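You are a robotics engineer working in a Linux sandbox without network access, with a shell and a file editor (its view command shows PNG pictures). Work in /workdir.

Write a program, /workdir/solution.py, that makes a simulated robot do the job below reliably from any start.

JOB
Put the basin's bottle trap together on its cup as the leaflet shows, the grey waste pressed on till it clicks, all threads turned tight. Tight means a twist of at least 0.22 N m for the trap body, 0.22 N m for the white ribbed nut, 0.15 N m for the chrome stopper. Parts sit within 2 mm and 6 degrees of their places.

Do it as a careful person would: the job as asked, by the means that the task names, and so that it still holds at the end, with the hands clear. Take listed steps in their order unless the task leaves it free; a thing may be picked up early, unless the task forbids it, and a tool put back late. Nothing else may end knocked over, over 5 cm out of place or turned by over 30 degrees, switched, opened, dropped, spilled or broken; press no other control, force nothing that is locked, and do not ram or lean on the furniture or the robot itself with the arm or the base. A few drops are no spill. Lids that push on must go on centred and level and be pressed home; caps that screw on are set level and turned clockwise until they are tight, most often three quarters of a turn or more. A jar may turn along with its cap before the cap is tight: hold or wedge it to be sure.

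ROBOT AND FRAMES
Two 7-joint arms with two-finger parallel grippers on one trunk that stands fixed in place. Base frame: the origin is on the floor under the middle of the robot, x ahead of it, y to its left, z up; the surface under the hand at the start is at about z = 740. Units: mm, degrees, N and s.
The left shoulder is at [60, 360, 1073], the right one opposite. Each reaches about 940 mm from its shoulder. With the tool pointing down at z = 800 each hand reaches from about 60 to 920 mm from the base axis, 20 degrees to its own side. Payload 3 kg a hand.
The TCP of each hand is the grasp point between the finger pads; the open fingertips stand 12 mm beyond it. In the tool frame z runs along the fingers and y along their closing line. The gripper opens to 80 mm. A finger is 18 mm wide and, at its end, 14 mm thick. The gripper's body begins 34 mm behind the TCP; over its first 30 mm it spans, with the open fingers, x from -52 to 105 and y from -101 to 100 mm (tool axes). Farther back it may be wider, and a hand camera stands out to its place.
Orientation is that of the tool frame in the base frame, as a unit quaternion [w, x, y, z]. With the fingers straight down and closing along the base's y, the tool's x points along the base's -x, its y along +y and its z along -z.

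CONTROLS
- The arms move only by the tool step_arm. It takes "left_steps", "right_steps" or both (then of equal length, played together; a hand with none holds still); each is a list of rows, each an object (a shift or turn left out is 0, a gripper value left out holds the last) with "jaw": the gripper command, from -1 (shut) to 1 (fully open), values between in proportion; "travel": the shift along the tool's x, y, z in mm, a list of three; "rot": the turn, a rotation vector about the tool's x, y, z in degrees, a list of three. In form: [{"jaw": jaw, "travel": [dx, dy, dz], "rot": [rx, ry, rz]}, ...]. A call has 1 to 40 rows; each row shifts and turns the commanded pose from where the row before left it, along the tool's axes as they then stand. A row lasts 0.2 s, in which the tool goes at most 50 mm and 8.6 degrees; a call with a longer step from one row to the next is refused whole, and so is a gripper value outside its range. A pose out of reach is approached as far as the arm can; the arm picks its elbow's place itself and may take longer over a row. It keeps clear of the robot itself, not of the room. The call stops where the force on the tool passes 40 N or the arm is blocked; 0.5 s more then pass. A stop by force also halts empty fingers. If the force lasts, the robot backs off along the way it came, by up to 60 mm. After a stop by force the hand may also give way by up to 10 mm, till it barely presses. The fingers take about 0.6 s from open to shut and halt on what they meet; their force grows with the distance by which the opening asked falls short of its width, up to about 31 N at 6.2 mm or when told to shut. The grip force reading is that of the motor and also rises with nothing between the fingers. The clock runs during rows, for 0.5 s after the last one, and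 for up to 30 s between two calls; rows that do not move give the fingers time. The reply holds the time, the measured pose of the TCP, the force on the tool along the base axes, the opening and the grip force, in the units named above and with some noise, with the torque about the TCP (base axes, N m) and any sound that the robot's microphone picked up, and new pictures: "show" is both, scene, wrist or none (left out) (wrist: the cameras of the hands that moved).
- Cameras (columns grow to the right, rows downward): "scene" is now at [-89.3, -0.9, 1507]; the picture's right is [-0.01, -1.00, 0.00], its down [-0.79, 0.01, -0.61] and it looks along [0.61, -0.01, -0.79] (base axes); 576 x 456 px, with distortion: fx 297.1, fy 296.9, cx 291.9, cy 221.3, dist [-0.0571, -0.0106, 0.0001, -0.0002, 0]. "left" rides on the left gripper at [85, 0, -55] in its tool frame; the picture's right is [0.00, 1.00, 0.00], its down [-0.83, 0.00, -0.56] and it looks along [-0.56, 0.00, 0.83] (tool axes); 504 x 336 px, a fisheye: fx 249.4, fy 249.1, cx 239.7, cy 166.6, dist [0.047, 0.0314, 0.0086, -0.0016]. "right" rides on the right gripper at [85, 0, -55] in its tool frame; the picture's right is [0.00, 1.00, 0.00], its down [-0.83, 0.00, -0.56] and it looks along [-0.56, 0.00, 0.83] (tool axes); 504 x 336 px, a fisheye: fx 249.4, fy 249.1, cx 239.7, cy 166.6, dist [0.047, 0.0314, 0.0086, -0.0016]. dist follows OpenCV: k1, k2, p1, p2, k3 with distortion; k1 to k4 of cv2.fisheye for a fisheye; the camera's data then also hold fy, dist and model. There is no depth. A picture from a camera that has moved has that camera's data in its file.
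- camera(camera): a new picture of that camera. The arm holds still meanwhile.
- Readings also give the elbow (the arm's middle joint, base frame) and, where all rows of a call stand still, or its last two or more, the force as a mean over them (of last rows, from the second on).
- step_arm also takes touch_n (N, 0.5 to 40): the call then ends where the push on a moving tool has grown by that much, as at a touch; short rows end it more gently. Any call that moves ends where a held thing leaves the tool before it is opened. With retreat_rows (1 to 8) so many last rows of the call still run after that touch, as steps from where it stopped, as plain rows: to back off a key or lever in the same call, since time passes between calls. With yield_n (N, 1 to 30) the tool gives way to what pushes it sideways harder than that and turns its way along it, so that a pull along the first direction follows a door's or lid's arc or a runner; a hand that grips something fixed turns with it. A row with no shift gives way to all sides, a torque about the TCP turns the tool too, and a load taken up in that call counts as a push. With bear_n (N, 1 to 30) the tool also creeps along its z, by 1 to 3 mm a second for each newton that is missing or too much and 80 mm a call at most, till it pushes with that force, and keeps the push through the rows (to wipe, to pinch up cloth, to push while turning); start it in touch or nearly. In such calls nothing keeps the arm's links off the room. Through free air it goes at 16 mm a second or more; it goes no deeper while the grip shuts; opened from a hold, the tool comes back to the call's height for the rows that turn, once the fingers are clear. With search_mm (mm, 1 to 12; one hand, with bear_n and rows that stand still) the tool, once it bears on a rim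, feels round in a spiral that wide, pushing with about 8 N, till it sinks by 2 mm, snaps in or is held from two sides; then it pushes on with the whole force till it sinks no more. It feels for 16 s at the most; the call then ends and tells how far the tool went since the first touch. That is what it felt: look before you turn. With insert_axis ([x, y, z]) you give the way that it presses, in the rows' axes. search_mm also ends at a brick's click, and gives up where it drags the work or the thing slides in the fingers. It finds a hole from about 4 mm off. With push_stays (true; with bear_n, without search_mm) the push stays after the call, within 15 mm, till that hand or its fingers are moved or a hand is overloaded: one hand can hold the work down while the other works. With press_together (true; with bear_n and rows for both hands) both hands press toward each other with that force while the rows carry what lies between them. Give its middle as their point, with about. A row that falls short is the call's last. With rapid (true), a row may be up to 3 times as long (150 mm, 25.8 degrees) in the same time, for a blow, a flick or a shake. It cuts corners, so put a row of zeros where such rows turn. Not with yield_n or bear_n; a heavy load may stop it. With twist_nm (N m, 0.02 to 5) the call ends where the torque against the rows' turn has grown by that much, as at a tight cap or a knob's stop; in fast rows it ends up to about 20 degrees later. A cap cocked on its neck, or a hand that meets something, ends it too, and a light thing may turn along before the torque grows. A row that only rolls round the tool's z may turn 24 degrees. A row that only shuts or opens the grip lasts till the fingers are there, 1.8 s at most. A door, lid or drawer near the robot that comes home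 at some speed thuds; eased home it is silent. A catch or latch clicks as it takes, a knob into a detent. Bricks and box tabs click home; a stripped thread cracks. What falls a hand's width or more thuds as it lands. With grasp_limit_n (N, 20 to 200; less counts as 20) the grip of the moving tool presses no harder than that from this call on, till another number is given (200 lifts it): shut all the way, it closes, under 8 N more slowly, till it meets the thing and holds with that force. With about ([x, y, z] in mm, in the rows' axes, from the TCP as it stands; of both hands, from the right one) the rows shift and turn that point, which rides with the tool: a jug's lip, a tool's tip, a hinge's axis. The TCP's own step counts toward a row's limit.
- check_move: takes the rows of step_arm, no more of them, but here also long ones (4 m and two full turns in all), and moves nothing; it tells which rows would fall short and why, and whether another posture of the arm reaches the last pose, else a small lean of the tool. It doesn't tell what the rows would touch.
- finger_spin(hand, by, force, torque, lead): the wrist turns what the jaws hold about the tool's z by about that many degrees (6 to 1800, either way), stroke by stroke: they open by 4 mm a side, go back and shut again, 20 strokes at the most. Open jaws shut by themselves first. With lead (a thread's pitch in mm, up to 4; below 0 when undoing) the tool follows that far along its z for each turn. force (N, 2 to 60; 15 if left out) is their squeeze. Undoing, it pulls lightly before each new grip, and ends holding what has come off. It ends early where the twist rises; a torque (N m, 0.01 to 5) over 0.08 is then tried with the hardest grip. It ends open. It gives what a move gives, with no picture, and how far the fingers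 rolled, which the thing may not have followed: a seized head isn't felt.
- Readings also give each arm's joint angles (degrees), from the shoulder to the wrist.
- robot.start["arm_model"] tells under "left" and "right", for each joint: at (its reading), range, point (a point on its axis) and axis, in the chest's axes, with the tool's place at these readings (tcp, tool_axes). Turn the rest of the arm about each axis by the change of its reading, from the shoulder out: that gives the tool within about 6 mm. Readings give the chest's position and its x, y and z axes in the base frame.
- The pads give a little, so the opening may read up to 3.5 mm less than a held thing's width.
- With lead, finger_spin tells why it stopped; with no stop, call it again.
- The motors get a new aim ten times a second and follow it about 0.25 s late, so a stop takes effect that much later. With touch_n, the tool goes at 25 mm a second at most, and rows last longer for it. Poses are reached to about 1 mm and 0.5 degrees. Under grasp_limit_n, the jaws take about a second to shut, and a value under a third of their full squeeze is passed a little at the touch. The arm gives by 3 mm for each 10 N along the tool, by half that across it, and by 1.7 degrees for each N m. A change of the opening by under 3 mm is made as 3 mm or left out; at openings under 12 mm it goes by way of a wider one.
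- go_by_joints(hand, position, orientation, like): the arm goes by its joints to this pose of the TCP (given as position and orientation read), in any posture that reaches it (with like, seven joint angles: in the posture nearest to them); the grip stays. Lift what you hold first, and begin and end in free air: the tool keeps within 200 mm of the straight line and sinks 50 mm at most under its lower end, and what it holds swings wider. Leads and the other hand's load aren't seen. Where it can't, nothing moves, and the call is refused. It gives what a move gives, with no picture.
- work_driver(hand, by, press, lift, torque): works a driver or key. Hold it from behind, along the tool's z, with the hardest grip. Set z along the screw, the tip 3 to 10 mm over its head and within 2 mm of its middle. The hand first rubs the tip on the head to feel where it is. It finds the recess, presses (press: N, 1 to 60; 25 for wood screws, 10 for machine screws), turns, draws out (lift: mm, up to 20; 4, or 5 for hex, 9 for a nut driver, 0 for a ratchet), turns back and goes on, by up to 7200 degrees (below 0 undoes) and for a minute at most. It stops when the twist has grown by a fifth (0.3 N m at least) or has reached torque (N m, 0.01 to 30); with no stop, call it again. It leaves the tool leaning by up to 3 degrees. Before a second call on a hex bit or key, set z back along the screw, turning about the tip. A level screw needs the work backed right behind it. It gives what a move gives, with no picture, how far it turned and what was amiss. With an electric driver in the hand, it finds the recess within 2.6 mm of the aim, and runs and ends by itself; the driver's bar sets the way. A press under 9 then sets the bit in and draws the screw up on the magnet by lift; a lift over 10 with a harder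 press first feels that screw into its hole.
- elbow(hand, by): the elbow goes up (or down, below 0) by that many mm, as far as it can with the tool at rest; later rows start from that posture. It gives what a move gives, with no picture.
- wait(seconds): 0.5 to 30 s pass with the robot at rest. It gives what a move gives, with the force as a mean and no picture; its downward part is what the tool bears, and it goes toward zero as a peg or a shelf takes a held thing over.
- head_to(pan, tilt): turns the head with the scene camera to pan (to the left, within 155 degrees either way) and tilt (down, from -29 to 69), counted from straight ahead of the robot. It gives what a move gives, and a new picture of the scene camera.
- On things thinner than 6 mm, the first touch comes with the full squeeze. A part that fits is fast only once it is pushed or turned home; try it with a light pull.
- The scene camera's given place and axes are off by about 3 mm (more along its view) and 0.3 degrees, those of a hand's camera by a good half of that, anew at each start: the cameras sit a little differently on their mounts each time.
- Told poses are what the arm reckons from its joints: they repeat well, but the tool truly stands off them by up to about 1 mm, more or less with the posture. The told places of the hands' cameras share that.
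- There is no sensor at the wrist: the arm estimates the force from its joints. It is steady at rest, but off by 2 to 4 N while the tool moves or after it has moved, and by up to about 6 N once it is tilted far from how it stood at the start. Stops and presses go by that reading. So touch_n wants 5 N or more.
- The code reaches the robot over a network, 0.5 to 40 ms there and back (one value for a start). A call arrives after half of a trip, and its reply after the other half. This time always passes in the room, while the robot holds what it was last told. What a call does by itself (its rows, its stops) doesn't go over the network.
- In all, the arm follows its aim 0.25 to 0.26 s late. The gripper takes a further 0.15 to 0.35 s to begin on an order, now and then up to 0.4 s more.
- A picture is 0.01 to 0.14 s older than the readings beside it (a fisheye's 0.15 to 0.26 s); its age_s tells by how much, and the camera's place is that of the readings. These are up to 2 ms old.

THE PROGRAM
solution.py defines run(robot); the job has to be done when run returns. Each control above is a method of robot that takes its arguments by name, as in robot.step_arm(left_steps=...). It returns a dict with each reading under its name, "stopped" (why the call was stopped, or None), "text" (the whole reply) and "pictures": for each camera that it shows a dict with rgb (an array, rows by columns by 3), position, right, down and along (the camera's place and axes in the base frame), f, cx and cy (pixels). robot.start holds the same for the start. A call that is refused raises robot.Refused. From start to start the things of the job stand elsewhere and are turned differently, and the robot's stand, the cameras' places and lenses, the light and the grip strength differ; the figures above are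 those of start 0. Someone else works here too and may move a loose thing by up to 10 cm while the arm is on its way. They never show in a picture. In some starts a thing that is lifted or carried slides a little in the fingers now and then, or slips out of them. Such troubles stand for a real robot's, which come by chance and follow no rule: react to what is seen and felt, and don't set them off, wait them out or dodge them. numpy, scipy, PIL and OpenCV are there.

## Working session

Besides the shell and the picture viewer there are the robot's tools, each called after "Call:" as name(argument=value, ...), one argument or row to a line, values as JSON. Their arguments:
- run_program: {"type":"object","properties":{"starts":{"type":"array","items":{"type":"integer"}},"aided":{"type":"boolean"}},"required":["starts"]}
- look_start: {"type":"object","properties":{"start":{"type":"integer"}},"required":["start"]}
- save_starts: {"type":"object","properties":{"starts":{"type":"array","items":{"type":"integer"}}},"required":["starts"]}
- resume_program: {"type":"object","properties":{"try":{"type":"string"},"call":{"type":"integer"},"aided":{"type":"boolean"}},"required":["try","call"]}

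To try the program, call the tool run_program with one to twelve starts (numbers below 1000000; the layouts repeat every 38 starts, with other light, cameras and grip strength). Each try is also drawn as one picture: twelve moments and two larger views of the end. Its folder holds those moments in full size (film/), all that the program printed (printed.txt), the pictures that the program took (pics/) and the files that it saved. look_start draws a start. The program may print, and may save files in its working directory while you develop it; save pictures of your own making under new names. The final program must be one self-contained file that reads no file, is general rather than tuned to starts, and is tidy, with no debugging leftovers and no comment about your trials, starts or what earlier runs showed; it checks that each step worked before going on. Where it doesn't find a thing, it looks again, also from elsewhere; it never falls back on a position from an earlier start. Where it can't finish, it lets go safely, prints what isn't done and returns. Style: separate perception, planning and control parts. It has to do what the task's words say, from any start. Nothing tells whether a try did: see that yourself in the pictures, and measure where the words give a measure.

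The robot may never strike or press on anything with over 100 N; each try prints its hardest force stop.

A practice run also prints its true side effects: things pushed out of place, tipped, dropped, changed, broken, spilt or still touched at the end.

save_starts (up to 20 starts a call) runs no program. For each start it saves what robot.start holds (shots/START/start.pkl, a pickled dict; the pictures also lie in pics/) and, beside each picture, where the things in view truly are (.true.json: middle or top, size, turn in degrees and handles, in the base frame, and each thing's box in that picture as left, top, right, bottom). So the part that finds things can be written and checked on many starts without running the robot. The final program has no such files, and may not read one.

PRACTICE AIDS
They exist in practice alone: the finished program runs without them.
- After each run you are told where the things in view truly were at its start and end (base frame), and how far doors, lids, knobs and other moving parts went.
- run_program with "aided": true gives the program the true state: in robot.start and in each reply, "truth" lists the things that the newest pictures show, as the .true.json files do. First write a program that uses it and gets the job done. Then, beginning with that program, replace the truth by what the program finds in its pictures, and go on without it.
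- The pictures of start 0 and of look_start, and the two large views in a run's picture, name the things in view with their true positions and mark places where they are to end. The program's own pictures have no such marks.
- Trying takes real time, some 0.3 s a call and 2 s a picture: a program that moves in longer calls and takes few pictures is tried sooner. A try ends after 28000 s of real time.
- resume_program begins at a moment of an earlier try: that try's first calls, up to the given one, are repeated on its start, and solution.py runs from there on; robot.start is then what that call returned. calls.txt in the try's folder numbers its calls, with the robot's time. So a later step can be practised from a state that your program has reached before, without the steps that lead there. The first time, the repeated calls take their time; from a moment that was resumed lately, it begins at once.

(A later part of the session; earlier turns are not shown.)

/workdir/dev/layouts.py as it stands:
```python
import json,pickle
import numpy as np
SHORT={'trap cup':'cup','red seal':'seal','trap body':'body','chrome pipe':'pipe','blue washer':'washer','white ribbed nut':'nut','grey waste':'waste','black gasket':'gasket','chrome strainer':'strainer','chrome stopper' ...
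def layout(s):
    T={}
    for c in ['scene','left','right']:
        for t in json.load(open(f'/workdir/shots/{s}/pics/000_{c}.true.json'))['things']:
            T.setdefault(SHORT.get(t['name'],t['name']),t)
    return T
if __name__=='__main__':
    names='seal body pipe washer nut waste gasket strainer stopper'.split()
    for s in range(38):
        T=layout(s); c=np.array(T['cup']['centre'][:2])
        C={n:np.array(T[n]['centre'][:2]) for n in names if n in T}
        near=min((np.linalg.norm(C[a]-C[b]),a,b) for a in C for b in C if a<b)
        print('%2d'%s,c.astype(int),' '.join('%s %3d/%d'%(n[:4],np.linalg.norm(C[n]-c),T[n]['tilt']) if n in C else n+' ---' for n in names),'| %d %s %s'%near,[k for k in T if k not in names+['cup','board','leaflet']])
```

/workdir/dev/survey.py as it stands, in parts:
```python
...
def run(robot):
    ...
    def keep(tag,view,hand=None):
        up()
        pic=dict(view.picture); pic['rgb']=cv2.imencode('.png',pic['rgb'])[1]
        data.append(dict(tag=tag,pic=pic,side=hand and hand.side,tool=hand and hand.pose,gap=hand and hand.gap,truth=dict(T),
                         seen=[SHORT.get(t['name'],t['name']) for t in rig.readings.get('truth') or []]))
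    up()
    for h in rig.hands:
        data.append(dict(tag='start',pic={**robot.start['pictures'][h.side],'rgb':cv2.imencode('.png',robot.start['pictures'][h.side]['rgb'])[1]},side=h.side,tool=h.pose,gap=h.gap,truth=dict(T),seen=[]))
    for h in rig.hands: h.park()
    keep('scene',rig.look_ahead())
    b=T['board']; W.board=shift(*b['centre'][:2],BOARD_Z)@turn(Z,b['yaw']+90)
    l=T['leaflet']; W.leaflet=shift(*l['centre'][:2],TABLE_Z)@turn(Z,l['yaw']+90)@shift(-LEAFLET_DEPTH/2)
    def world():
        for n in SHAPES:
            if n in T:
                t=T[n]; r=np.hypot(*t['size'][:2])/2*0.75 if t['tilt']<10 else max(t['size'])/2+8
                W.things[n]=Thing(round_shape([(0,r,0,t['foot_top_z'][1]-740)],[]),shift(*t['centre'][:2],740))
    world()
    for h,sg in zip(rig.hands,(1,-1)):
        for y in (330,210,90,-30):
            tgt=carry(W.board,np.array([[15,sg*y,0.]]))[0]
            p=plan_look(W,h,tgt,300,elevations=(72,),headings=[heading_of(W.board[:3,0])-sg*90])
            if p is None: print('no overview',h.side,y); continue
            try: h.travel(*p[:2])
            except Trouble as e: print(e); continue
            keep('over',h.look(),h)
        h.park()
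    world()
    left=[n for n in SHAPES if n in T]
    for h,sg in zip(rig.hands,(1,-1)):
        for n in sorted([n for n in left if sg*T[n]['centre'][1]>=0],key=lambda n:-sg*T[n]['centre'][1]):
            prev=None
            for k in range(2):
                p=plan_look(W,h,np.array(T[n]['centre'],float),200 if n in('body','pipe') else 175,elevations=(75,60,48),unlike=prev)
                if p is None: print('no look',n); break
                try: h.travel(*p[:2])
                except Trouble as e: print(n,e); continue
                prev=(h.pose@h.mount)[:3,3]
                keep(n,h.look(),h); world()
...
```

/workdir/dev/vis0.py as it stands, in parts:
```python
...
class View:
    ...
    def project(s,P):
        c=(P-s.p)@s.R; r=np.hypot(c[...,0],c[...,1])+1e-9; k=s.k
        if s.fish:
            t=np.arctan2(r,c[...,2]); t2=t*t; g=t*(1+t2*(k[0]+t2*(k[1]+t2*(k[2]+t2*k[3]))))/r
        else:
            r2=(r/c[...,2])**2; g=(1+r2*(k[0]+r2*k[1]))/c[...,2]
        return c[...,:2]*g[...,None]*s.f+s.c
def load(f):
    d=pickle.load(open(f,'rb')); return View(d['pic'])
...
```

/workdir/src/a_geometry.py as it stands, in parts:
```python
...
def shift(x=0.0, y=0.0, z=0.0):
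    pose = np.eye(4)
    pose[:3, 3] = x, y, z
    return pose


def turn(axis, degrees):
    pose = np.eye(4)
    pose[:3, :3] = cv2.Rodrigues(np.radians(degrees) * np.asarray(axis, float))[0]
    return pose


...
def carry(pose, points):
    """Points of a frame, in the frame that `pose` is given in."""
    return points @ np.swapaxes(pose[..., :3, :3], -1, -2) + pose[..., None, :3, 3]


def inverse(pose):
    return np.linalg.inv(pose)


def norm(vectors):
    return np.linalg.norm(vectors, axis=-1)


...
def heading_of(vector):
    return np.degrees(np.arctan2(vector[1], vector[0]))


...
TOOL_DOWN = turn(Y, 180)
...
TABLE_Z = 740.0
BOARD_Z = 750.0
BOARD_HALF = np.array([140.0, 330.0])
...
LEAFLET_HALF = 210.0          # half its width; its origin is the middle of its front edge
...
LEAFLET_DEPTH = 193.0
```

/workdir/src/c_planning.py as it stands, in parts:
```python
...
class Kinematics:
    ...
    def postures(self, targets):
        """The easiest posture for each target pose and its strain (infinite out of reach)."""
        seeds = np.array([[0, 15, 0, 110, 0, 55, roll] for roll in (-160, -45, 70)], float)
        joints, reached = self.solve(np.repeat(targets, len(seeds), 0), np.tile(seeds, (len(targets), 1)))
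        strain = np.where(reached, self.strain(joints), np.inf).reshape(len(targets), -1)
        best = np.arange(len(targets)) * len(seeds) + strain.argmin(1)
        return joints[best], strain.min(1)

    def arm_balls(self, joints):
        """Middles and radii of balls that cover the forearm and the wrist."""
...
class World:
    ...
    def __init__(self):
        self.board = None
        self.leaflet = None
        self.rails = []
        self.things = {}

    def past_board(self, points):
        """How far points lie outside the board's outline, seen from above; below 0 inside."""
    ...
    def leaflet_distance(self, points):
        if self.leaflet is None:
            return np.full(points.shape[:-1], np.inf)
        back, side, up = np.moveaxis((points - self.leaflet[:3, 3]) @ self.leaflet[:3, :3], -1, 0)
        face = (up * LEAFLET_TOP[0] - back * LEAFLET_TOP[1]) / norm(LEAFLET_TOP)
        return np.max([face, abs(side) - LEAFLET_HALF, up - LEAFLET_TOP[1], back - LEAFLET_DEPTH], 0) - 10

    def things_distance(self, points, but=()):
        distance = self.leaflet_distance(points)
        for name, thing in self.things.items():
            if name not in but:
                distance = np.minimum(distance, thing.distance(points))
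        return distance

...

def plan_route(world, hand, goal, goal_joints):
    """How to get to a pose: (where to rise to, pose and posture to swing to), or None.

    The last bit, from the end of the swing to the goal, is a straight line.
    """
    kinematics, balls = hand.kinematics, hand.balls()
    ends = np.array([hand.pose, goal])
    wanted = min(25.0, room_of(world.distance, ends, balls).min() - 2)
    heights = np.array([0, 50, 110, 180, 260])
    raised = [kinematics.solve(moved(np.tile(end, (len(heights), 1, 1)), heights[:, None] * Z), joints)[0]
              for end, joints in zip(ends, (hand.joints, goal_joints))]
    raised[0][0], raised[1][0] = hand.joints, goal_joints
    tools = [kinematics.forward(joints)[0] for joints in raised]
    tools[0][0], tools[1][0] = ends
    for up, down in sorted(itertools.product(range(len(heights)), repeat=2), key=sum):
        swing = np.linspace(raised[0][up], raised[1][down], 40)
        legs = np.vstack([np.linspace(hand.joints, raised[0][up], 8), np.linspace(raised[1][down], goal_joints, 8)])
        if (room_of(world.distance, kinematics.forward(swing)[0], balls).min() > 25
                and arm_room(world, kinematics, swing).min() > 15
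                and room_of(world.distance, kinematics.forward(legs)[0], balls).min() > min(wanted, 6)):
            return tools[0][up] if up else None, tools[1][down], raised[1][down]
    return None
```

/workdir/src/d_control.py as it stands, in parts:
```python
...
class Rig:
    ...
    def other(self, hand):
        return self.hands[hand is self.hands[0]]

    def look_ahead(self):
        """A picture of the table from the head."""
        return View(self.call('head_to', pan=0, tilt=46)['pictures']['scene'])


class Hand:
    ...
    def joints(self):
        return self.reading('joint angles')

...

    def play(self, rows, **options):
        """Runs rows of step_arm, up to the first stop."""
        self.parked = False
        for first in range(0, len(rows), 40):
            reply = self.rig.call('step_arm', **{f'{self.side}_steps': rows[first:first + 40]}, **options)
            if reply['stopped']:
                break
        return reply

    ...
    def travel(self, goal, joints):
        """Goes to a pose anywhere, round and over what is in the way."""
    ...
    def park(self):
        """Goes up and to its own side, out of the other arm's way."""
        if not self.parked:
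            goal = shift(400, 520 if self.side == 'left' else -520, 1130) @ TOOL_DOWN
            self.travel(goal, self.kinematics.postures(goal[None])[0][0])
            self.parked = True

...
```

View /workdir/v.png

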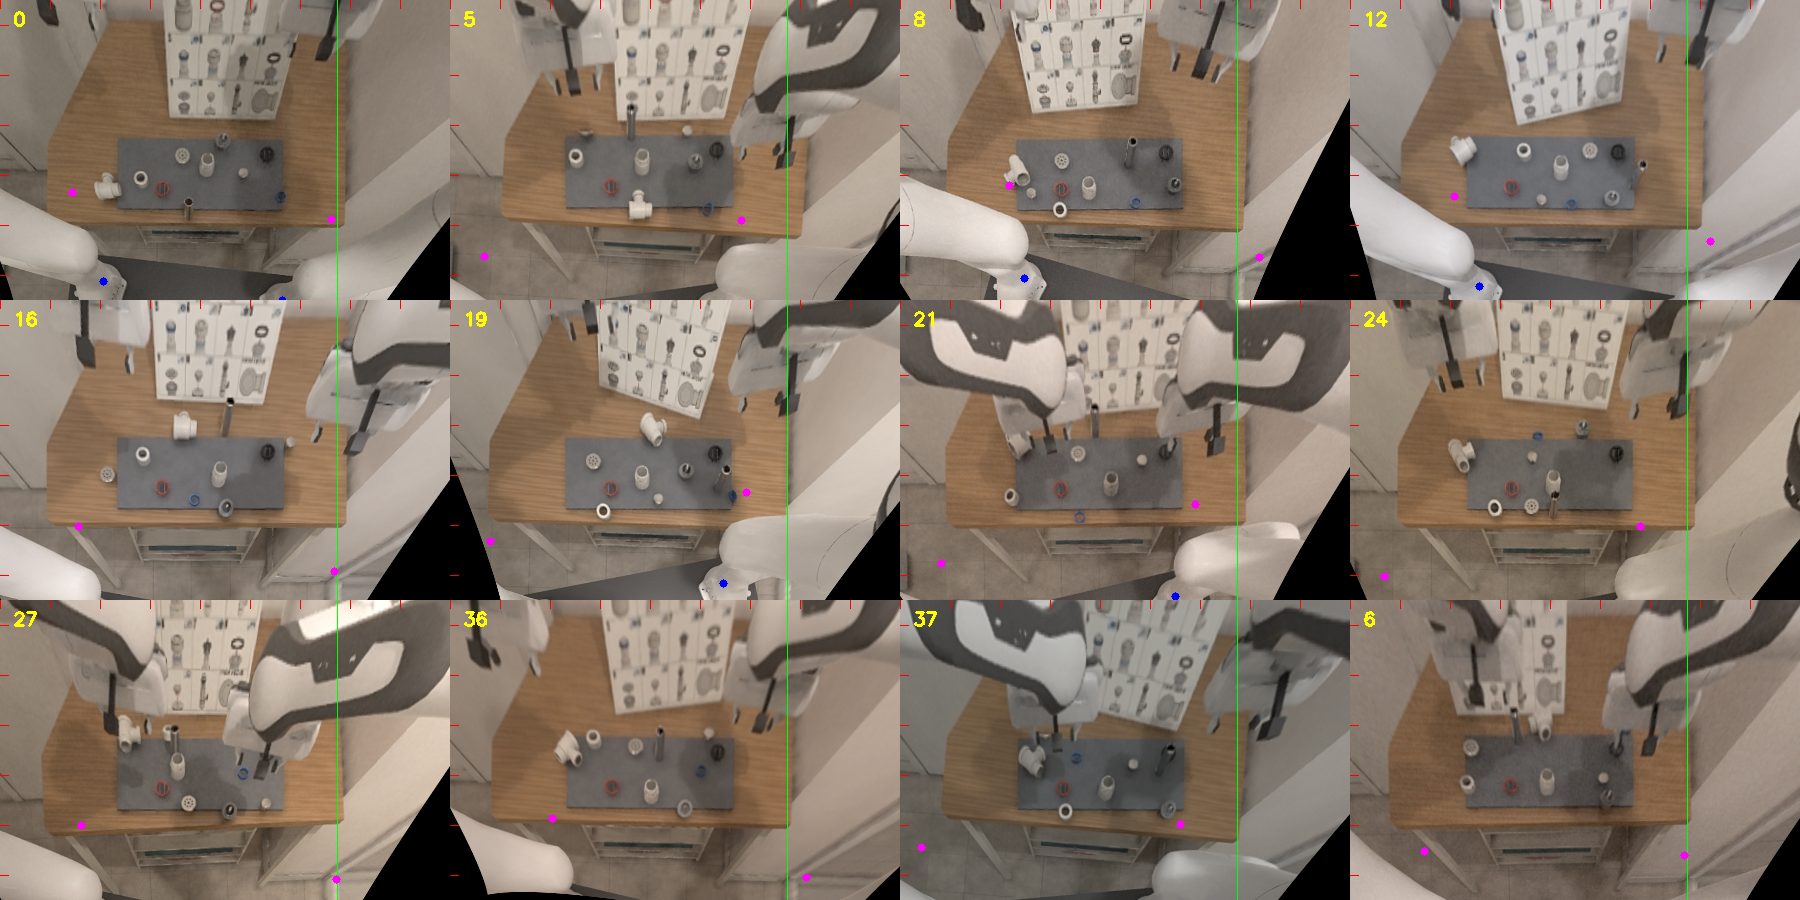

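```bash
cd /workdir; cat > solution.py <<'EOF'
import pickle
def run(robot):
    out=[]
    for pan,tilt in [(-45,45),(-90,45),(-45,5),(-90,5),(-135,30),(45,45),(90,30),(0,10)]:
        r=robot.head_to(pan=pan,tilt=tilt); out.append(r['pictures']['scene'])
    pickle.dump(out,open('room.pkl','wb'))
EOF
```

```text
(no output)
```

Call:
run_program(
  starts=[21,12],
  aided=true,
)

```text
start 21: the program ran to its end; ended at 14 s after 8 calls; force stops 0; side effects: none; picture: runs/033_start21/film.png
truly, at the start (base frame, mm): trap cup middle [528.0, -206.0, 776.0], turned 53.0 degrees; red seal middle [567.0, -15.0, 760.0], turned -103.0 degrees; chrome pipe middle [759.0, -197.0, 786.0], turned 71.0 degrees; blue washer middle [455.0, -62.0, 744.0], turned -63.0 degrees; black gasket middle [613.0, -445.0, 761.0], turned -103.0 degrees; chrome strainer middle [686.0, -112.0, 756.0], turned -36.0 degrees; trap body middle [771.0, 100.0, 774.0], turned 34.0 degrees; white ribbed nut middle [581.0, 178.0, 758.0], turned -43.0 degrees; grey waste middle [707.0, -466.0, 765.0], turned 120.0 degrees; chrome stopper middle [595.0, -344.0, 762.0], turned 80.0 degrees; trap parts board middle [602.0, -176.0, 749.0], turned -103.0 degrees
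truly, at the end (base frame, mm): trap cup middle [528.0, -206.0, 776.0], turned 53.0 degrees; red seal middle [567.0, -15.0, 760.0], turned -103.0 degrees; chrome pipe middle [759.0, -197.0, 786.0], turned 71.0 degrees; blue washer middle [455.0, -62.0, 744.0], turned -63.0 degrees; black gasket middle [613.0, -445.0, 761.0], turned -103.0 degrees; chrome strainer middle [686.0, -112.0, 756.0], turned -36.0 degrees; trap body middle [771.0, 100.0, 774.0], turned 34.0 degrees; white ribbed nut middle [581.0, 178.0, 758.0], turned -43.0 degrees; grey waste middle [707.0, -466.0, 765.0], turned 120.0 degrees; chrome stopper middle [595.0, -344.0, 762.0], turned 80.0 degrees; trap parts board middle [602.0, -176.0, 749.0], turned -103.0 degrees

start 12: the program ran to its end; ended at 15 s after 8 calls; force stops 0; side effects: none; picture: runs/033_start12/film.png
truly, at the start (base frame, mm): trap cup middle [550.0, 117.0, 776.0], turned 42.0 degrees; red seal middle [456.0, 295.0, 760.0], turned -80.0 degrees; chrome pipe middle [551.0, -168.0, 796.0], turned -117.0 degrees; blue washer middle [436.0, 55.0, 754.0], turned 78.0 degrees; black gasket middle [663.0, -86.0, 761.0], turned -80.0 degrees; chrome strainer middle [650.0, 21.0, 756.0], turned -27.0 degrees; trap body middle [561.0, 499.0, 771.0], turned 48.0 degrees; white ribbed nut middle [597.0, 270.0, 761.0], turned -179.0 degrees; grey waste middle [470.0, -92.0, 775.0], turned -112.0 degrees; chrome stopper middle [424.0, 172.0, 762.0], turned -132.0 degrees; trap parts board middle [550.0, 159.0, 749.0], turned -80.0 degrees; trap leaflet middle [887.0, 166.0, 873.0], turned -67.0 degrees
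truly, at the end (base frame, mm): trap cup middle [550.0, 117.0, 776.0], turned 42.0 degrees; red seal middle [456.0, 295.0, 760.0], turned -80.0 degrees; chrome pipe middle [551.0, -168.0, 796.0], turned -117.0 degrees; blue washer middle [436.0, 55.0, 754.0], turned 78.0 degrees; black gasket middle [663.0, -86.0, 761.0], turned -80.0 degrees; chrome strainer middle [650.0, 21.0, 756.0], turned -27.0 degrees; trap body middle [561.0, 499.0, 771.0], turned 48.0 degrees; white ribbed nut middle [597.0, 270.0, 761.0], turned -179.0 degrees; grey waste middle [470.0, -92.0, 775.0], turned -112.0 degrees; chrome stopper middle [424.0, 172.0, 762.0], turned -132.0 degrees; trap parts board middle [550.0, 159.0, 749.0], turned -80.0 degrees; trap leaflet middle [887.0, 166.0, 873.0], turned -67.0 degrees
```

```bash
cd /workdir; python3 - <<'EOF'
import cv2,numpy as np,pickle
ims=[]
for s in (21,12):
  for p in pickle.load(open(f'runs/033_start{s}/room.pkl','rb')):
    im=(255*(p['rgb'][:,:,::-1]/255.)**0.7).astype(np.uint8)
    ims.append(cv2.resize(im,None,fx=0.8,fy=0.8,interpolation=cv2.INTER_AREA))
cv2.imwrite('v.png',np.vstack([np.hstack(ims[i:i+4]) for i in range(0,16,4)]))
EOF
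```

```text
(no output)
```

View /workdir/v.png

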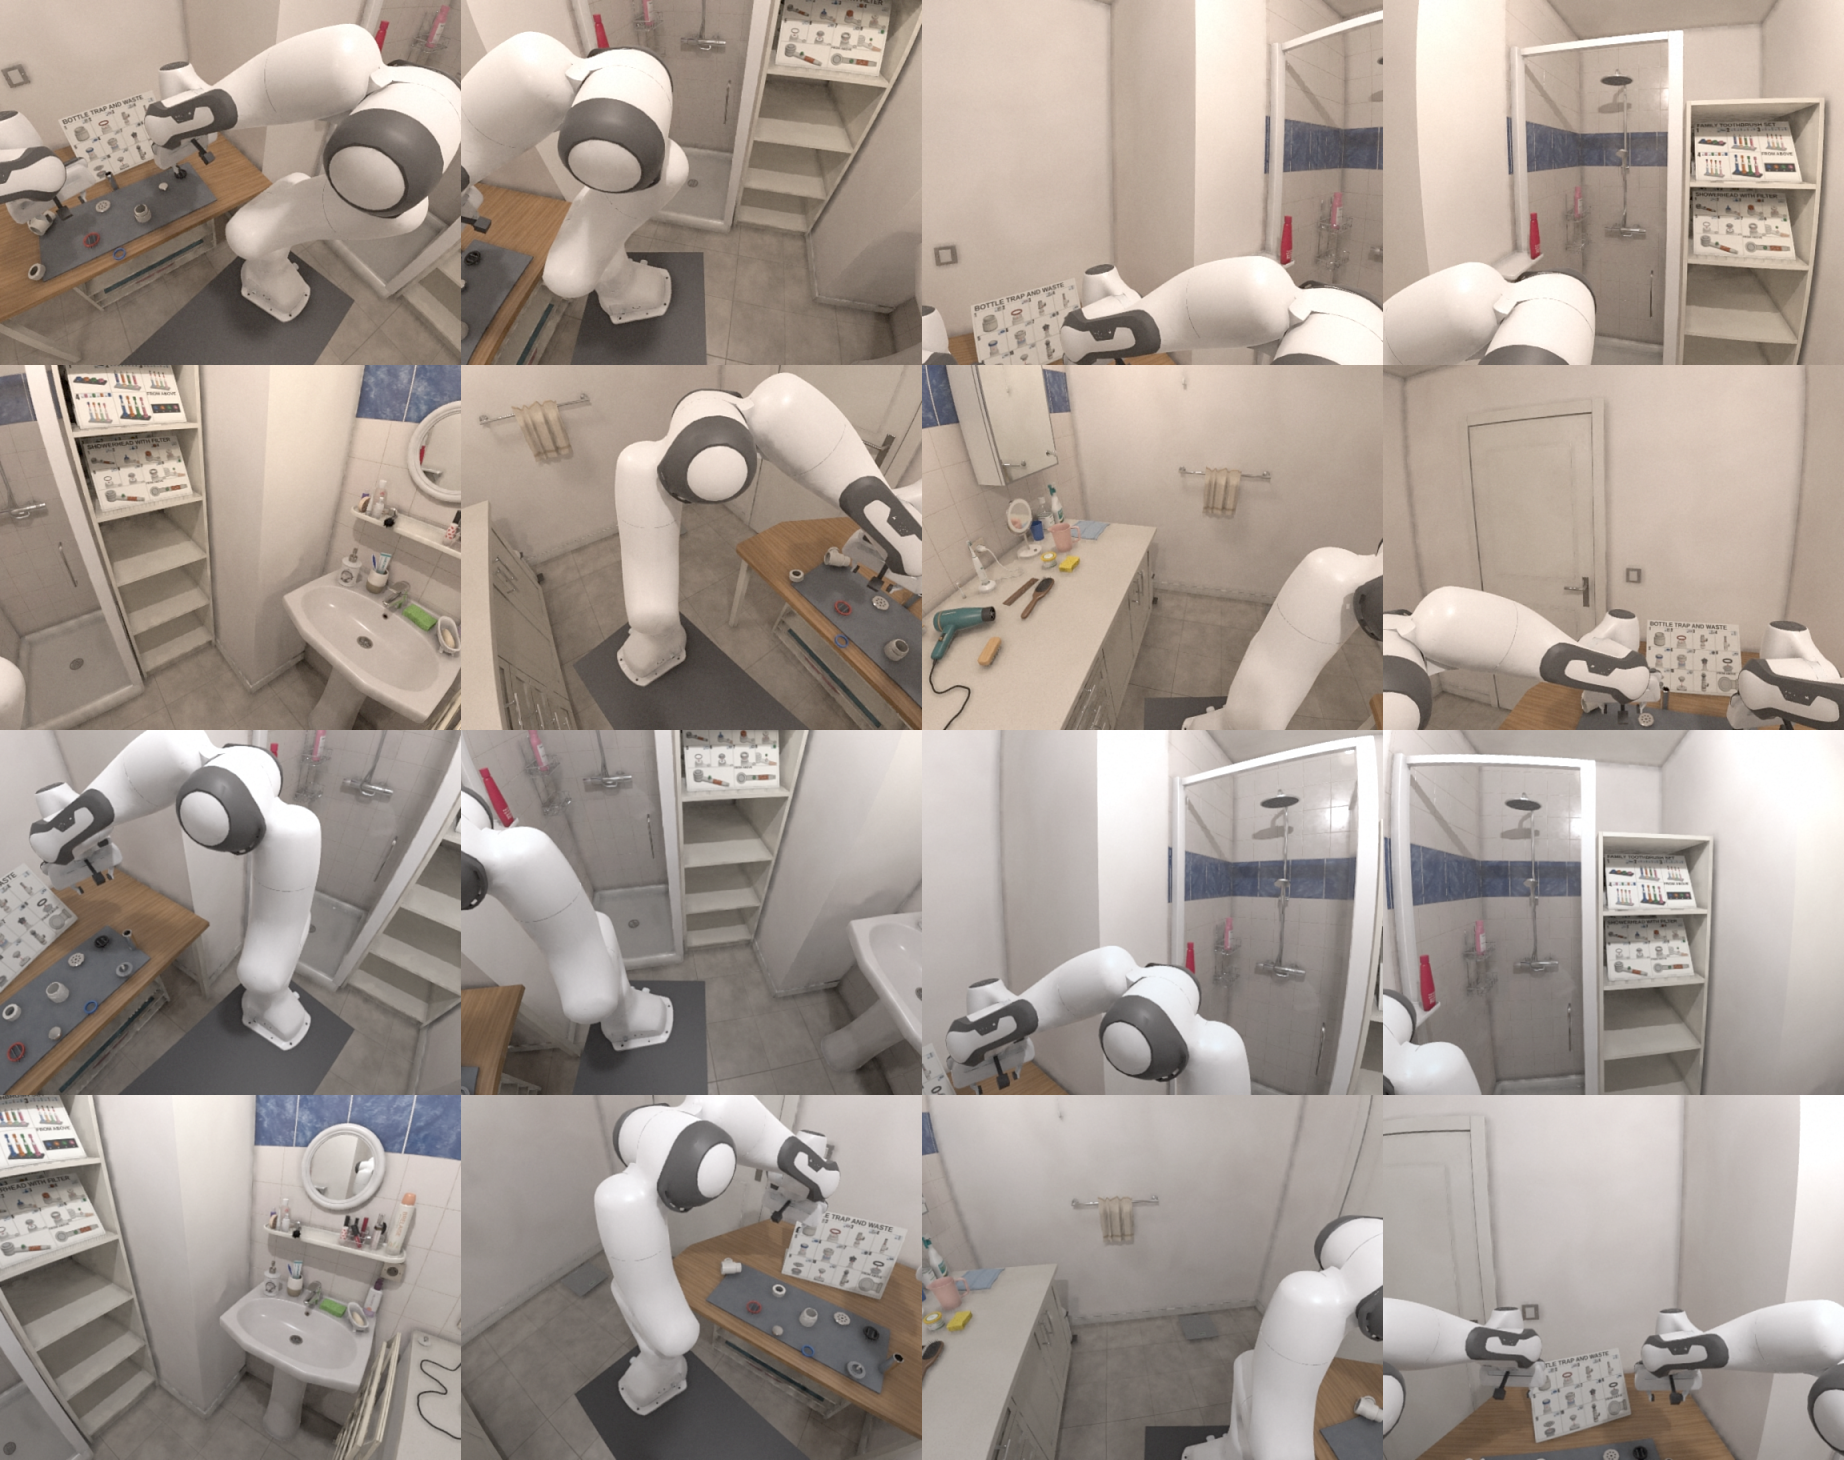

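```bash
cd /workdir
cat > /tmp/t.py <<'EOF'
import sys; sys.path.insert(0,'dev')
from vis0 import *
from layouts import *
for s in range(0,38,2):
    d=pickle.load(open(f'shots/{s}/start.pkl','rb'))
    T=layout(s); b=T['board']; a=np.radians(b['yaw']+90); R=np.array([[np.cos(a),-np.sin(a)],[np.sin(a),np.cos(a)]])
    line='%2d'%s
    for c in ['scene','left','right']:
        v=View(d['pictures'][c])
        gx,gy=np.meshgrid(np.arange(-180,200,4.),np.arange(-520,520,4.),indexing='ij')
        P=np.dstack([np.dstack([gx,gy])@R.T+b['centre'][:2],np.full(gx.shape,745.)])
        uv=v.project(P).astype(np.float32); im=cv2.remap(cv2.blur(v.rgb,(3,3)),uv[...,0],uv[...,1],1).astype(float)
        ok=im.sum(-1)>0
        if c!='scene': ok&=uv[...,1]<220
        L=np.log(im+4); ch=L[...,0]-L[...,2]
        for m in [(abs(gx)<130)&(abs(gy)<320),(abs(gx)>155)|(abs(gy)>345)]:
            m=m&ok
            line+=' | %5.2f %5.2f %3d %3d'%(*np.percentile(ch[m],[25,75]),*np.percentile(im[m].mean(-1),[25,75])) if m.sum()>50 else ' | '+' '*19
    print(line)
EOF
python3 /tmp/t.py
```

```text
 0 |  0.06  0.09  47  58 |  0.73  0.78  60  68 |  0.12  0.14  64  70 |  0.77  0.83  72  80 |  0.14  0.19  51  64 |  0.81  0.87  67  78
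 2 |  0.00  0.05  40  56 |  0.66  0.72  61  69 | -0.04  0.00  52  78 |  0.61  0.66  77  93 | -0.06 -0.03  55  75 |  0.58  0.65  85  97
 4 | -0.01  0.04  52  71 |  0.65  0.69  67  85 | -0.03  0.01  65  89 |  0.61  0.66  79 102 |  0.01  0.05  63  86 |  0.65  0.71  91 108
 6 |  0.11  0.17  42  56 |  0.75  0.83  55  69 |  0.00  0.04  61  82 |  0.65  0.70  76  95 |  0.08  0.12  54  72 |  0.74  0.81  74  92
 8 |  0.05  0.08  58  77 |  0.69  0.76  80  92 |  0.11  0.15  70  96 |  0.76  0.81  94 112 |  0.10  0.14  72  94 |  0.75  0.81  99 118
10 |  0.05  0.10  44  59 |  0.72  0.77  55  73 |  0.11  0.15  61  84 |  0.74  0.81  75  99 |  0.12  0.16  65  88 |  0.77  0.83  93 110
12 | -0.06 -0.04  72  79 |  0.59  0.64  73  86 |  0.06  0.09  73  84 |  0.72  0.77  74  92 |  0.02  0.05  76  87 |  0.66  0.72  76  91
14 | -0.04 -0.01  64  78 |  0.62  0.67  80  92 |  0.06  0.08  86 102 |  0.71  0.76  99 112 |  0.04  0.07  76  98 |  0.66  0.72 103 121
16 |  0.01  0.06  63  80 |  0.67  0.72  79  97 |  0.00  0.04  86 108 |  0.64  0.69  98 127 | -0.03  0.01  86 107 |  0.61  0.67 111 132
18 | -0.05 -0.02  63  82 |  0.60  0.65  75  93 |  0.02  0.05  79 107 |  0.66  0.71  93 116 |  0.01  0.04  69  94 |  0.64  0.70  86 106
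20 |  0.07  0.11  43  59 |  0.73  0.79  56  71 |  0.09  0.13  75  99 |  0.74  0.78  82 109 |  0.05  0.09  56  79 |  0.69  0.76  80  94
22 |  0.07  0.11  43  58 |  0.72  0.78  65  71 |  0.12  0.16  50  69 |  0.77  0.83  71  80 |  0.11  0.15  49  66 |  0.76  0.83  74  85
24 |  0.14  0.19  52  68 |  0.80  0.85  66  84 |  0.12  0.15  82 103 |  0.75  0.81  92 120 |  0.12  0.16  72  91 |  0.75  0.82 103 122
26 |  0.08  0.11  64  70 |  0.74  0.80  64  80 |  0.12  0.14  69  75 |  0.79  0.85  69  85 |  0.06  0.07  72  80 |  0.67  0.75  72  86
28 | -0.10 -0.07  56  74 |  0.55  0.60  72  89 | -0.05 -0.01  68  91 |  0.60  0.65  84 105 |  0.03  0.07  70  91 |  0.67  0.73  99 116
30 |  0.03  0.08  48  61 |  0.70  0.75  58  73 |  0.08  0.12  66  84 |  0.73  0.78  73  92 |  0.13  0.18  55  70 |  0.76  0.82  70  86
32 |  0.07  0.11  54  69 |  0.72  0.77  74  82 |  0.05  0.08  66  83 |  0.70  0.74  82  96 |  0.03  0.07  66  81 |  0.67  0.74  86 100
34 |  0.01  0.05  61  73 |  0.68  0.73  70  83 |  0.01  0.02  94 102 |  0.66  0.71  96 109 | -0.06 -0.03  83 105 |  0.60  0.65  98 117
36 |  0.16  0.20  49  66 |  0.82  0.87  66  77 |  0.07  0.11  60  83 |  0.72  0.77  78  94 |  0.07  0.11  68  93 |  0.71  0.77  98 110
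```

```bash
cd /workdir; cat > src/b_perception.py <<'EOF'


# ======================================================================
# Perception
# ======================================================================

CAMERA_MOUNT = shift(85, 0, -55) @ turn(Y, -34.25) @ turn(Z, 90)


class View:
    """A picture, and the camera that took it."""

    def __init__(self, picture, mount=None, tcp=None, gap=None):
        self.picture = picture
        self.rgb = picture['rgb']
        self.size = np.array(self.rgb.shape[1::-1])
        self.focal = np.array([picture['f'], picture['fy']])
        self.centre = np.array([picture['cx'], picture['cy']])
        self.lens = np.array(picture['dist'])
        self.fisheye = picture['model'] == 'fisheye'
        self.camera = shift(*picture['position'])
        self.camera[:3, :3] = Rotation.from_matrix(
            np.array([picture['right'], picture['down'], picture['along']]).T).as_matrix()
        self.tone = np.log(cv2.GaussianBlur(self.rgb.astype(np.float32), (0, 0), 0.8) + 4)

    def project(self, points):
        local = (points - self.camera[:3, 3]) @ self.camera[:3, :3]
        aside = np.hypot(local[..., 0], local[..., 1]) + 1e-9
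        angle = np.arctan2(aside, local[..., 2])
        if self.fisheye:
            radius = angle * np.polyval([*self.lens[3::-1], 1], np.minimum(angle, 1.3) ** 2)
        else:
            slope = np.tan(np.minimum(angle, 1.0))
            radius = slope * np.polyval([*self.lens[1::-1], 1], slope ** 2)
        return local[..., :2] * (radius / aside)[..., None] * self.focal + self.centre

    def shows(self, pixels):
        return ((pixels > 1) & (pixels < self.size - 2)).all(-1)


def sample(image, pixels):
    """The image's values at fractional pixel places (an array of at least two axes, then u and v)."""
    flat = pixels.reshape(-1, pixels.shape[-2], 2).astype(np.float32)
    values = cv2.remap(image, flat, None, cv2.INTER_LINEAR, borderMode=cv2.BORDER_REPLICATE)
    return values.reshape(pixels.shape[:-1] + image.shape[2:])


def plan_grid(frame, half, cell):
    """Points of a level grid round the frame's origin; rows run along its x."""
    rows, columns = (np.arange(-reach, reach + cell / 2, cell) for reach in half)
    local = np.stack(np.broadcast_arrays(rows[:, None], columns, 0.0), -1)
    return carry(frame, local)


def surfaces(views, points):
    """The share of the views in which each point looks like wood, dark board or paper."""
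    votes = np.zeros((4,) + points.shape[:-1], np.float32)
    for view in views:
        pixels = view.project(points)
        tone = sample(view.tone, pixels)
        shown = view.shows(pixels)
        wood = shown & (tone[..., 0] - tone[..., 2] > 0.43)
        if wood.any():
            pale = tone.mean(-1) > np.median(tone[wood].mean(-1)) + 0.3
            votes += [wood, shown & ~wood & ~pale, shown & ~wood & pale, shown]
    return votes[:3] / np.maximum(votes[3], 1)


def best_placing(views, frame, half, cell, turns, pattern):
    """Where near the frame a pattern fits the surfaces best.

    The pattern holds a weight for wood, board and paper in each of its cells.
    """
    best = (-np.inf, None)
    for degrees in turns:
        turned = frame @ turn(Z, degrees)
        points = plan_grid(turned, np.add(half, (np.array(pattern.shape[1:]) - 1) / 2 * cell), cell)
        score = sum(cv2.matchTemplate(seen, weights, cv2.TM_CCORR)
                    for seen, weights in zip(surfaces(views, points), pattern.astype(np.float32)))
        place = np.array(np.unravel_index(score.argmax(), score.shape)) * cell - half
        best = max(best, (score.max(), turned @ shift(*place)), key=lambda found: found[0])
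    return best[1]


def find_board(views, guess=None):
    """The pose of the parts board's top: anywhere ahead, or else close to a guess."""
    cell = 5.0 if guess is None else 2.0
    past = (abs(plan_grid(np.eye(4), BOARD_HALF + 30, cell)[..., :2]) - BOARD_HALF).max(-1)
    inside = np.clip(-past / cell, -1, 1) * np.where(past > -30, 1, 0.2)
    pattern = np.stack([-inside, np.maximum(inside, -0.3), 0 * inside])
    if guess is None:
        return best_placing(views, shift(620, 0, BOARD_Z), (250, 400), cell, np.arange(-30, 31, 1.5), pattern)
    return best_placing(views, guess, (16, 16), cell, np.arange(-2, 2.1, 0.25), pattern)


def find_leaflet(views, board):
    """The pose of the leaflet's stand, from the edge on which its sheet meets the table."""
    back, side, _ = np.moveaxis(plan_grid(np.eye(4), (40, LEAFLET_HALF + 40), 5.0), -1, 0)
    sheet = np.where((back > 0) & (abs(side) < LEAFLET_HALF + 2), 1.0, -1.0)
    pattern = np.stack([-sheet, np.maximum(sheet, 0) / 2, sheet])
    behind = board @ shift(BOARD_HALF[0] + 140, 0, TABLE_Z - BOARD_Z)
    return best_placing(views, behind, (150, 250), 5.0, np.arange(-40, 41, 2), pattern)


def find_wall(views, board):
    """How far to the right of the board's middle the table ends; a wall may stand there."""
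    points = plan_grid(board @ shift(z=TABLE_Z - BOARD_Z), (BOARD_HALF[0] + 100, 900), 5.0)
    wood = cv2.morphologyEx(surfaces(views, points)[0], cv2.MORPH_OPEN, np.ones((3, 9)))
    ends = [900 - 5.0 * np.argmax(row > 0.5) for row in wood if (row[:100] > 0.5).any()]
    return float(np.percentile(ends, 75)) - 15 if ends else BOARD_HALF[1] + 150
EOF
cat > dev/build.sh <<'EOF'
#!/bin/sh
cd /workdir; cat src/[a-z]_*.py "$@" > solution.py
EOF
chmod +x dev/build.sh; dev/build.sh
cat > /tmp/t.py <<'EOF'
import sys,time,pickle; sys.path.insert(0,'dev')
exec(open('solution.py').read())
from layouts import *
for s in range(38):
    d=pickle.load(open(f'shots/{s}/start.pkl','rb')); T=layout(s); t0=time.time()
    v=[View(d['pictures']['scene'])]
    B=find_board(v); L=find_leaflet(v,B); w=find_wall(v,B)
    line='%2d %.1fs wall %d'%(s,time.time()-t0,w)
    if 'board' in T: b=T['board']; line+=' board err %s %.1f'%((B[:2,3]-b['centre'][:2]).round(),heading_of(B[:3,0])-b['yaw']-90)
    if 'leaflet' in T: l=T['leaflet']; line+=' leaflet %s %.1f'%(carry(inverse(L),np.array([l['centre']])).round(),heading_of(L[:3,0])-l['yaw']-90)
    print(line,(inverse(B)@L)[:2,3].round())
EOF
python3 /tmp/t.py
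```

```text
 0 0.5s wall 565 board err [-2. -1.] 0.0 leaflet [[ 99.  -3. 133.]] 1.0 [225. -85.]
 1 0.5s wall 555 board err [ 3. 13.] -0.5 [ 256. -102.]
 2 0.5s wall 590 board err [2. 8.] -0.5 [261.  42.]
 3 0.5s wall 575 board err [-9.  2.] 0.0 leaflet [[101.  -2. 133.]] 0.0 [202. -53.]
 4 0.5s wall 600 board err [-1. -0.] 0.5 [231.  47.]
 5 0.5s wall 620 board err [7. 7.] 0.5 [213. -92.]
 6 0.5s wall 560 board err [6. 9.] 0.5 leaflet [[ 85.  -7. 133.]] -0.5 [235. 150.]
 7 0.5s wall 535 [222. 218.]
 8 0.5s wall 575 board err [-3.  2.] 0.5 [266.  59.]
 9 0.5s wall 610 board err [-3.  3.] -0.5 [259. -24.]
10 0.5s wall 600 board err [-5.  7.] 0.5 [257. -87.]
11 0.5s wall 570 board err [5. 1.] 1.5 [268.  17.]
12 0.5s wall 590 board err [ 5. -2.] -1.0 leaflet [[ 98.   6. 133.]] 0.0 [236. -73.]
13 0.5s wall 570 board err [-5.  5.] 0.0 [278. 115.]
14 0.5s wall 580 board err [ 2. -6.] 0.0 [ 225. -114.]
15 0.5s wall 635 board err [-1.  5.] -1.0 [ 293. -191.]
16 0.5s wall 575 board err [-1.  2.] 0.5 [287. -41.]
17 0.5s wall 565 board err [-6.  6.] 0.0 [275. -70.]
18 0.4s wall 575 board err [3. 3.] 0.0 [204. -37.]
19 0.4s wall 545 board err [2. 9.] -1.0 leaflet [[100.  -8. 133.]] -1.0 [286.   3.]
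20 0.4s wall 575 board err [ 1. -2.] 0.0 [279. 160.]
21 0.4s wall 575 board err [-3.  7.] 1.0 [235.  28.]
22 0.4s wall 580 board err [6. 9.] 1.0 [ 243. -131.]
23 0.5s wall 550 board err [1. 4.] 1.0 [ 262. -113.]
24 0.5s wall 575 board err [-8.  5.] 0.5 [293. -21.]
25 0.5s wall 565 board err [2. 2.] 0.5 leaflet [[ 85.  -5. 133.]] 0.5 [266. 119.]
26 0.5s wall 560 board err [-5.  6.] 0.0 leaflet [[ 97.  -5. 133.]] 0.0 [292.  60.]
27 0.4s wall 560 board err [-10.   2.] 0.0 [269. 256.]
28 0.4s wall 565 board err [-6.  1.] 1.0 [242. -94.]
29 0.5s wall 545 board err [ 3. 11.] 0.0 [235.  23.]
30 0.4s wall 605 board err [-3.  5.] 0.0 leaflet [[ 93.   3. 133.]] 0.0 [255.  39.]
31 0.5s wall 550 board err [-11.   3.] 0.0 [237. -37.]
32 0.5s wall 580 board err [-1.  1.] -0.5 leaflet [[ 92.   2. 133.]] -0.5 [282.  76.]
33 0.5s wall 540 board err [-4.  4.] -0.5 [251. -40.]
34 0.5s wall 575 board err [ 2. -1.] 0.0 leaflet [[ 87.  -4. 133.]] 1.0 [280. 141.]
35 0.5s wall 595 board err [-10.  -4.] 0.5 [295.  94.]
36 0.4s wall 560 board err [0. 2.] -1.0 [270. -72.]
37 0.4s wall 565 board err [-5.  2.] -1.0 [ 206. -242.]
```

```bash
cd /workdir; python3 - <<'EOF'
s=open('src/c_planning.py').read()
s=s.replace("""        self.leaflet = None
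        self.rails = []
""","""        self.leaflet = None
        self.wall = None          # how far to the right of the board's middle
        self.rails = []
        self.idle_arm = None      # balls round the arm that is not at work
""")
s=s.replace("""    def things_distance(self, points, but=()):
        distance = self.leaflet_distance(points)
""","""    def wall_distance(self, points):
        return (points - self.board[:3, 3]) @ self.board[:3, 1] + self.wall

    def things_distance(self, points, but=()):
        distance = np.minimum(self.leaflet_distance(points), self.wall_distance(points))
        for *middle, radius in self.idle_arm if self.idle_arm is not None else ():
            distance = np.minimum(distance, norm(points - middle) - radius)
""")
open('src/c_planning.py','w').write(s)
s=open('src/d_control.py').read()
s=s.replace("""            goal = shift(400, 520 if self.side == 'left' else -520, 1130) @ TOOL_DOWN
            self.travel(goal, self.kinematics.postures(goal[None])[0][0])
""","""            self.rig.world.idle_arm = self.rig.other(self).bulk()
            self.travel(*plan_rest(self.rig.world, self))
""")
s=s.replace("""    def play(self, rows""","""    def bulk(self):
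        \"\"\"A few big balls in the base frame that cover the hand and the forearm.\"\"\"
        middles, radii = self.kinematics.arm_balls(self.joints[None])
        hand = carry(self.pose, np.array([[0, 0, -70.0], [0, 0, -180]]))
        return np.c_[np.vstack([middles[0], hand]), np.r_[radii, 115, 75]]

    def play(self, rows""")
s=s.replace("""    def look_ahead(self):""","""    def call_on(self, hand):
        \"\"\"Gets the other arm out of this one's way.\"\"\"
        self.other(hand).park()
        self.world.idle_arm = self.other(hand).bulk()

    def look_ahead(self):""")
open('src/d_control.py','w').write(s)
s=open('src/c_planning.py').read()
s=s.replace("""def plan_route(""","""def plan_rest(world, hand):
    \"\"\"Tool pose and posture for an idle hand: up, back, and as far aside as the wall allows.\"\"\"
    spots = np.array([[380, aside if hand.side == 'left' else -aside, 1150.0] for aside in range(520, 200, -20)])
    goal = shift(*spots[np.argmax(world.wall_distance(spots) > 150)]) @ TOOL_DOWN
    return goal, hand.kinematics.postures(goal[None])[0][0]


def plan_route(""")
open('src/c_planning.py','w').write(s)

s=open('src/b_perception.py').read()
s=s.replace("""        wood = shown & (tone[..., 0] - tone[..., 2] > 0.43)
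        if wood.any():
            pale""","""        warmth = tone[..., 0] - tone[..., 2]
        wood = shown & (warmth > 0.45)
        if wood.any():
            wood = shown & (warmth > np.median(warmth[wood]) - 0.25)
            pale""")
s=s.replace("np.percentile(ends, 75)) - 15","np.median(ends)) - 20")
open('src/b_perception.py','w').write(s)

s=open('dev/survey.py').read()
s=s.replace("""    for h in rig.hands: h.park()
    keep('scene',rig.look_ahead())
    b=T['board']; W.board=shift(*b['centre'][:2],BOARD_Z)@turn(Z,b['yaw']+90)
    l=T['leaflet']; W.leaflet=shift(*l['centre'][:2],TABLE_Z)@turn(Z,l['yaw']+90)@shift(-LEAFLET_DEPTH/2)
""","""    v=[View(robot.start['pictures']['scene'])]; W.board=find_board(v); W.wall=find_wall(v,W.board)
    for h in rig.hands: h.park()
    v=[rig.look_ahead()]; keep('scene',v[0])
    W.board=find_board(v); W.wall=find_wall(v,W.board); W.leaflet=find_leaflet(v,W.board); print('wall',W.wall)
""")
s=s.replace("        for y in (330,210,90,-30):","        rig.call_on(h)\n        for y in (330,210,90,-30):").replace("        for n in sorted(","        rig.call_on(h)\n        for n in sorted(")
s=s.replace("        h.park()\n","")
open('dev/survey.py','w').write(s)
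EOF
dev/build.sh; python3 /tmp/t.py | cut -c1-22 | paste - - - - ; dev/build.sh dev/survey.py
```

```text
 0 0.5s wall 560 board	 1 0.5s wall 545 board	 2 0.5s wall 585 board	 3 0.5s wall 560 board
 4 0.4s wall 595 board	 5 0.4s wall 605 board	 6 0.4s wall 545 board	 7 0.5s wall 520 [217.
 8 0.5s wall 560 board	 9 0.5s wall 595 board	10 0.5s wall 590 board	11 0.5s wall 560 board
12 0.4s wall 585 board	13 0.4s wall 565 board	14 0.4s wall 575 board	15 0.4s wall 625 board
16 0.4s wall 565 board	17 0.4s wall 550 board	18 0.4s wall 565 board	19 0.4s wall 540 board
20 0.4s wall 565 board	21 0.4s wall 565 board	22 0.4s wall 570 board	23 0.4s wall 540 board
24 0.4s wall 560 board	25 0.4s wall 555 board	26 0.4s wall 550 board	27 0.4s wall 550 board
28 0.4s wall 565 board	29 0.4s wall 535 board	30 0.4s wall 600 board	31 0.4s wall 540 board
32 0.4s wall 570 board	33 0.4s wall 530 board	34 0.4s wall 570 board	35 0.4s wall 585 board
36 0.4s wall 545 board	37 0.4s wall 555 board		
```

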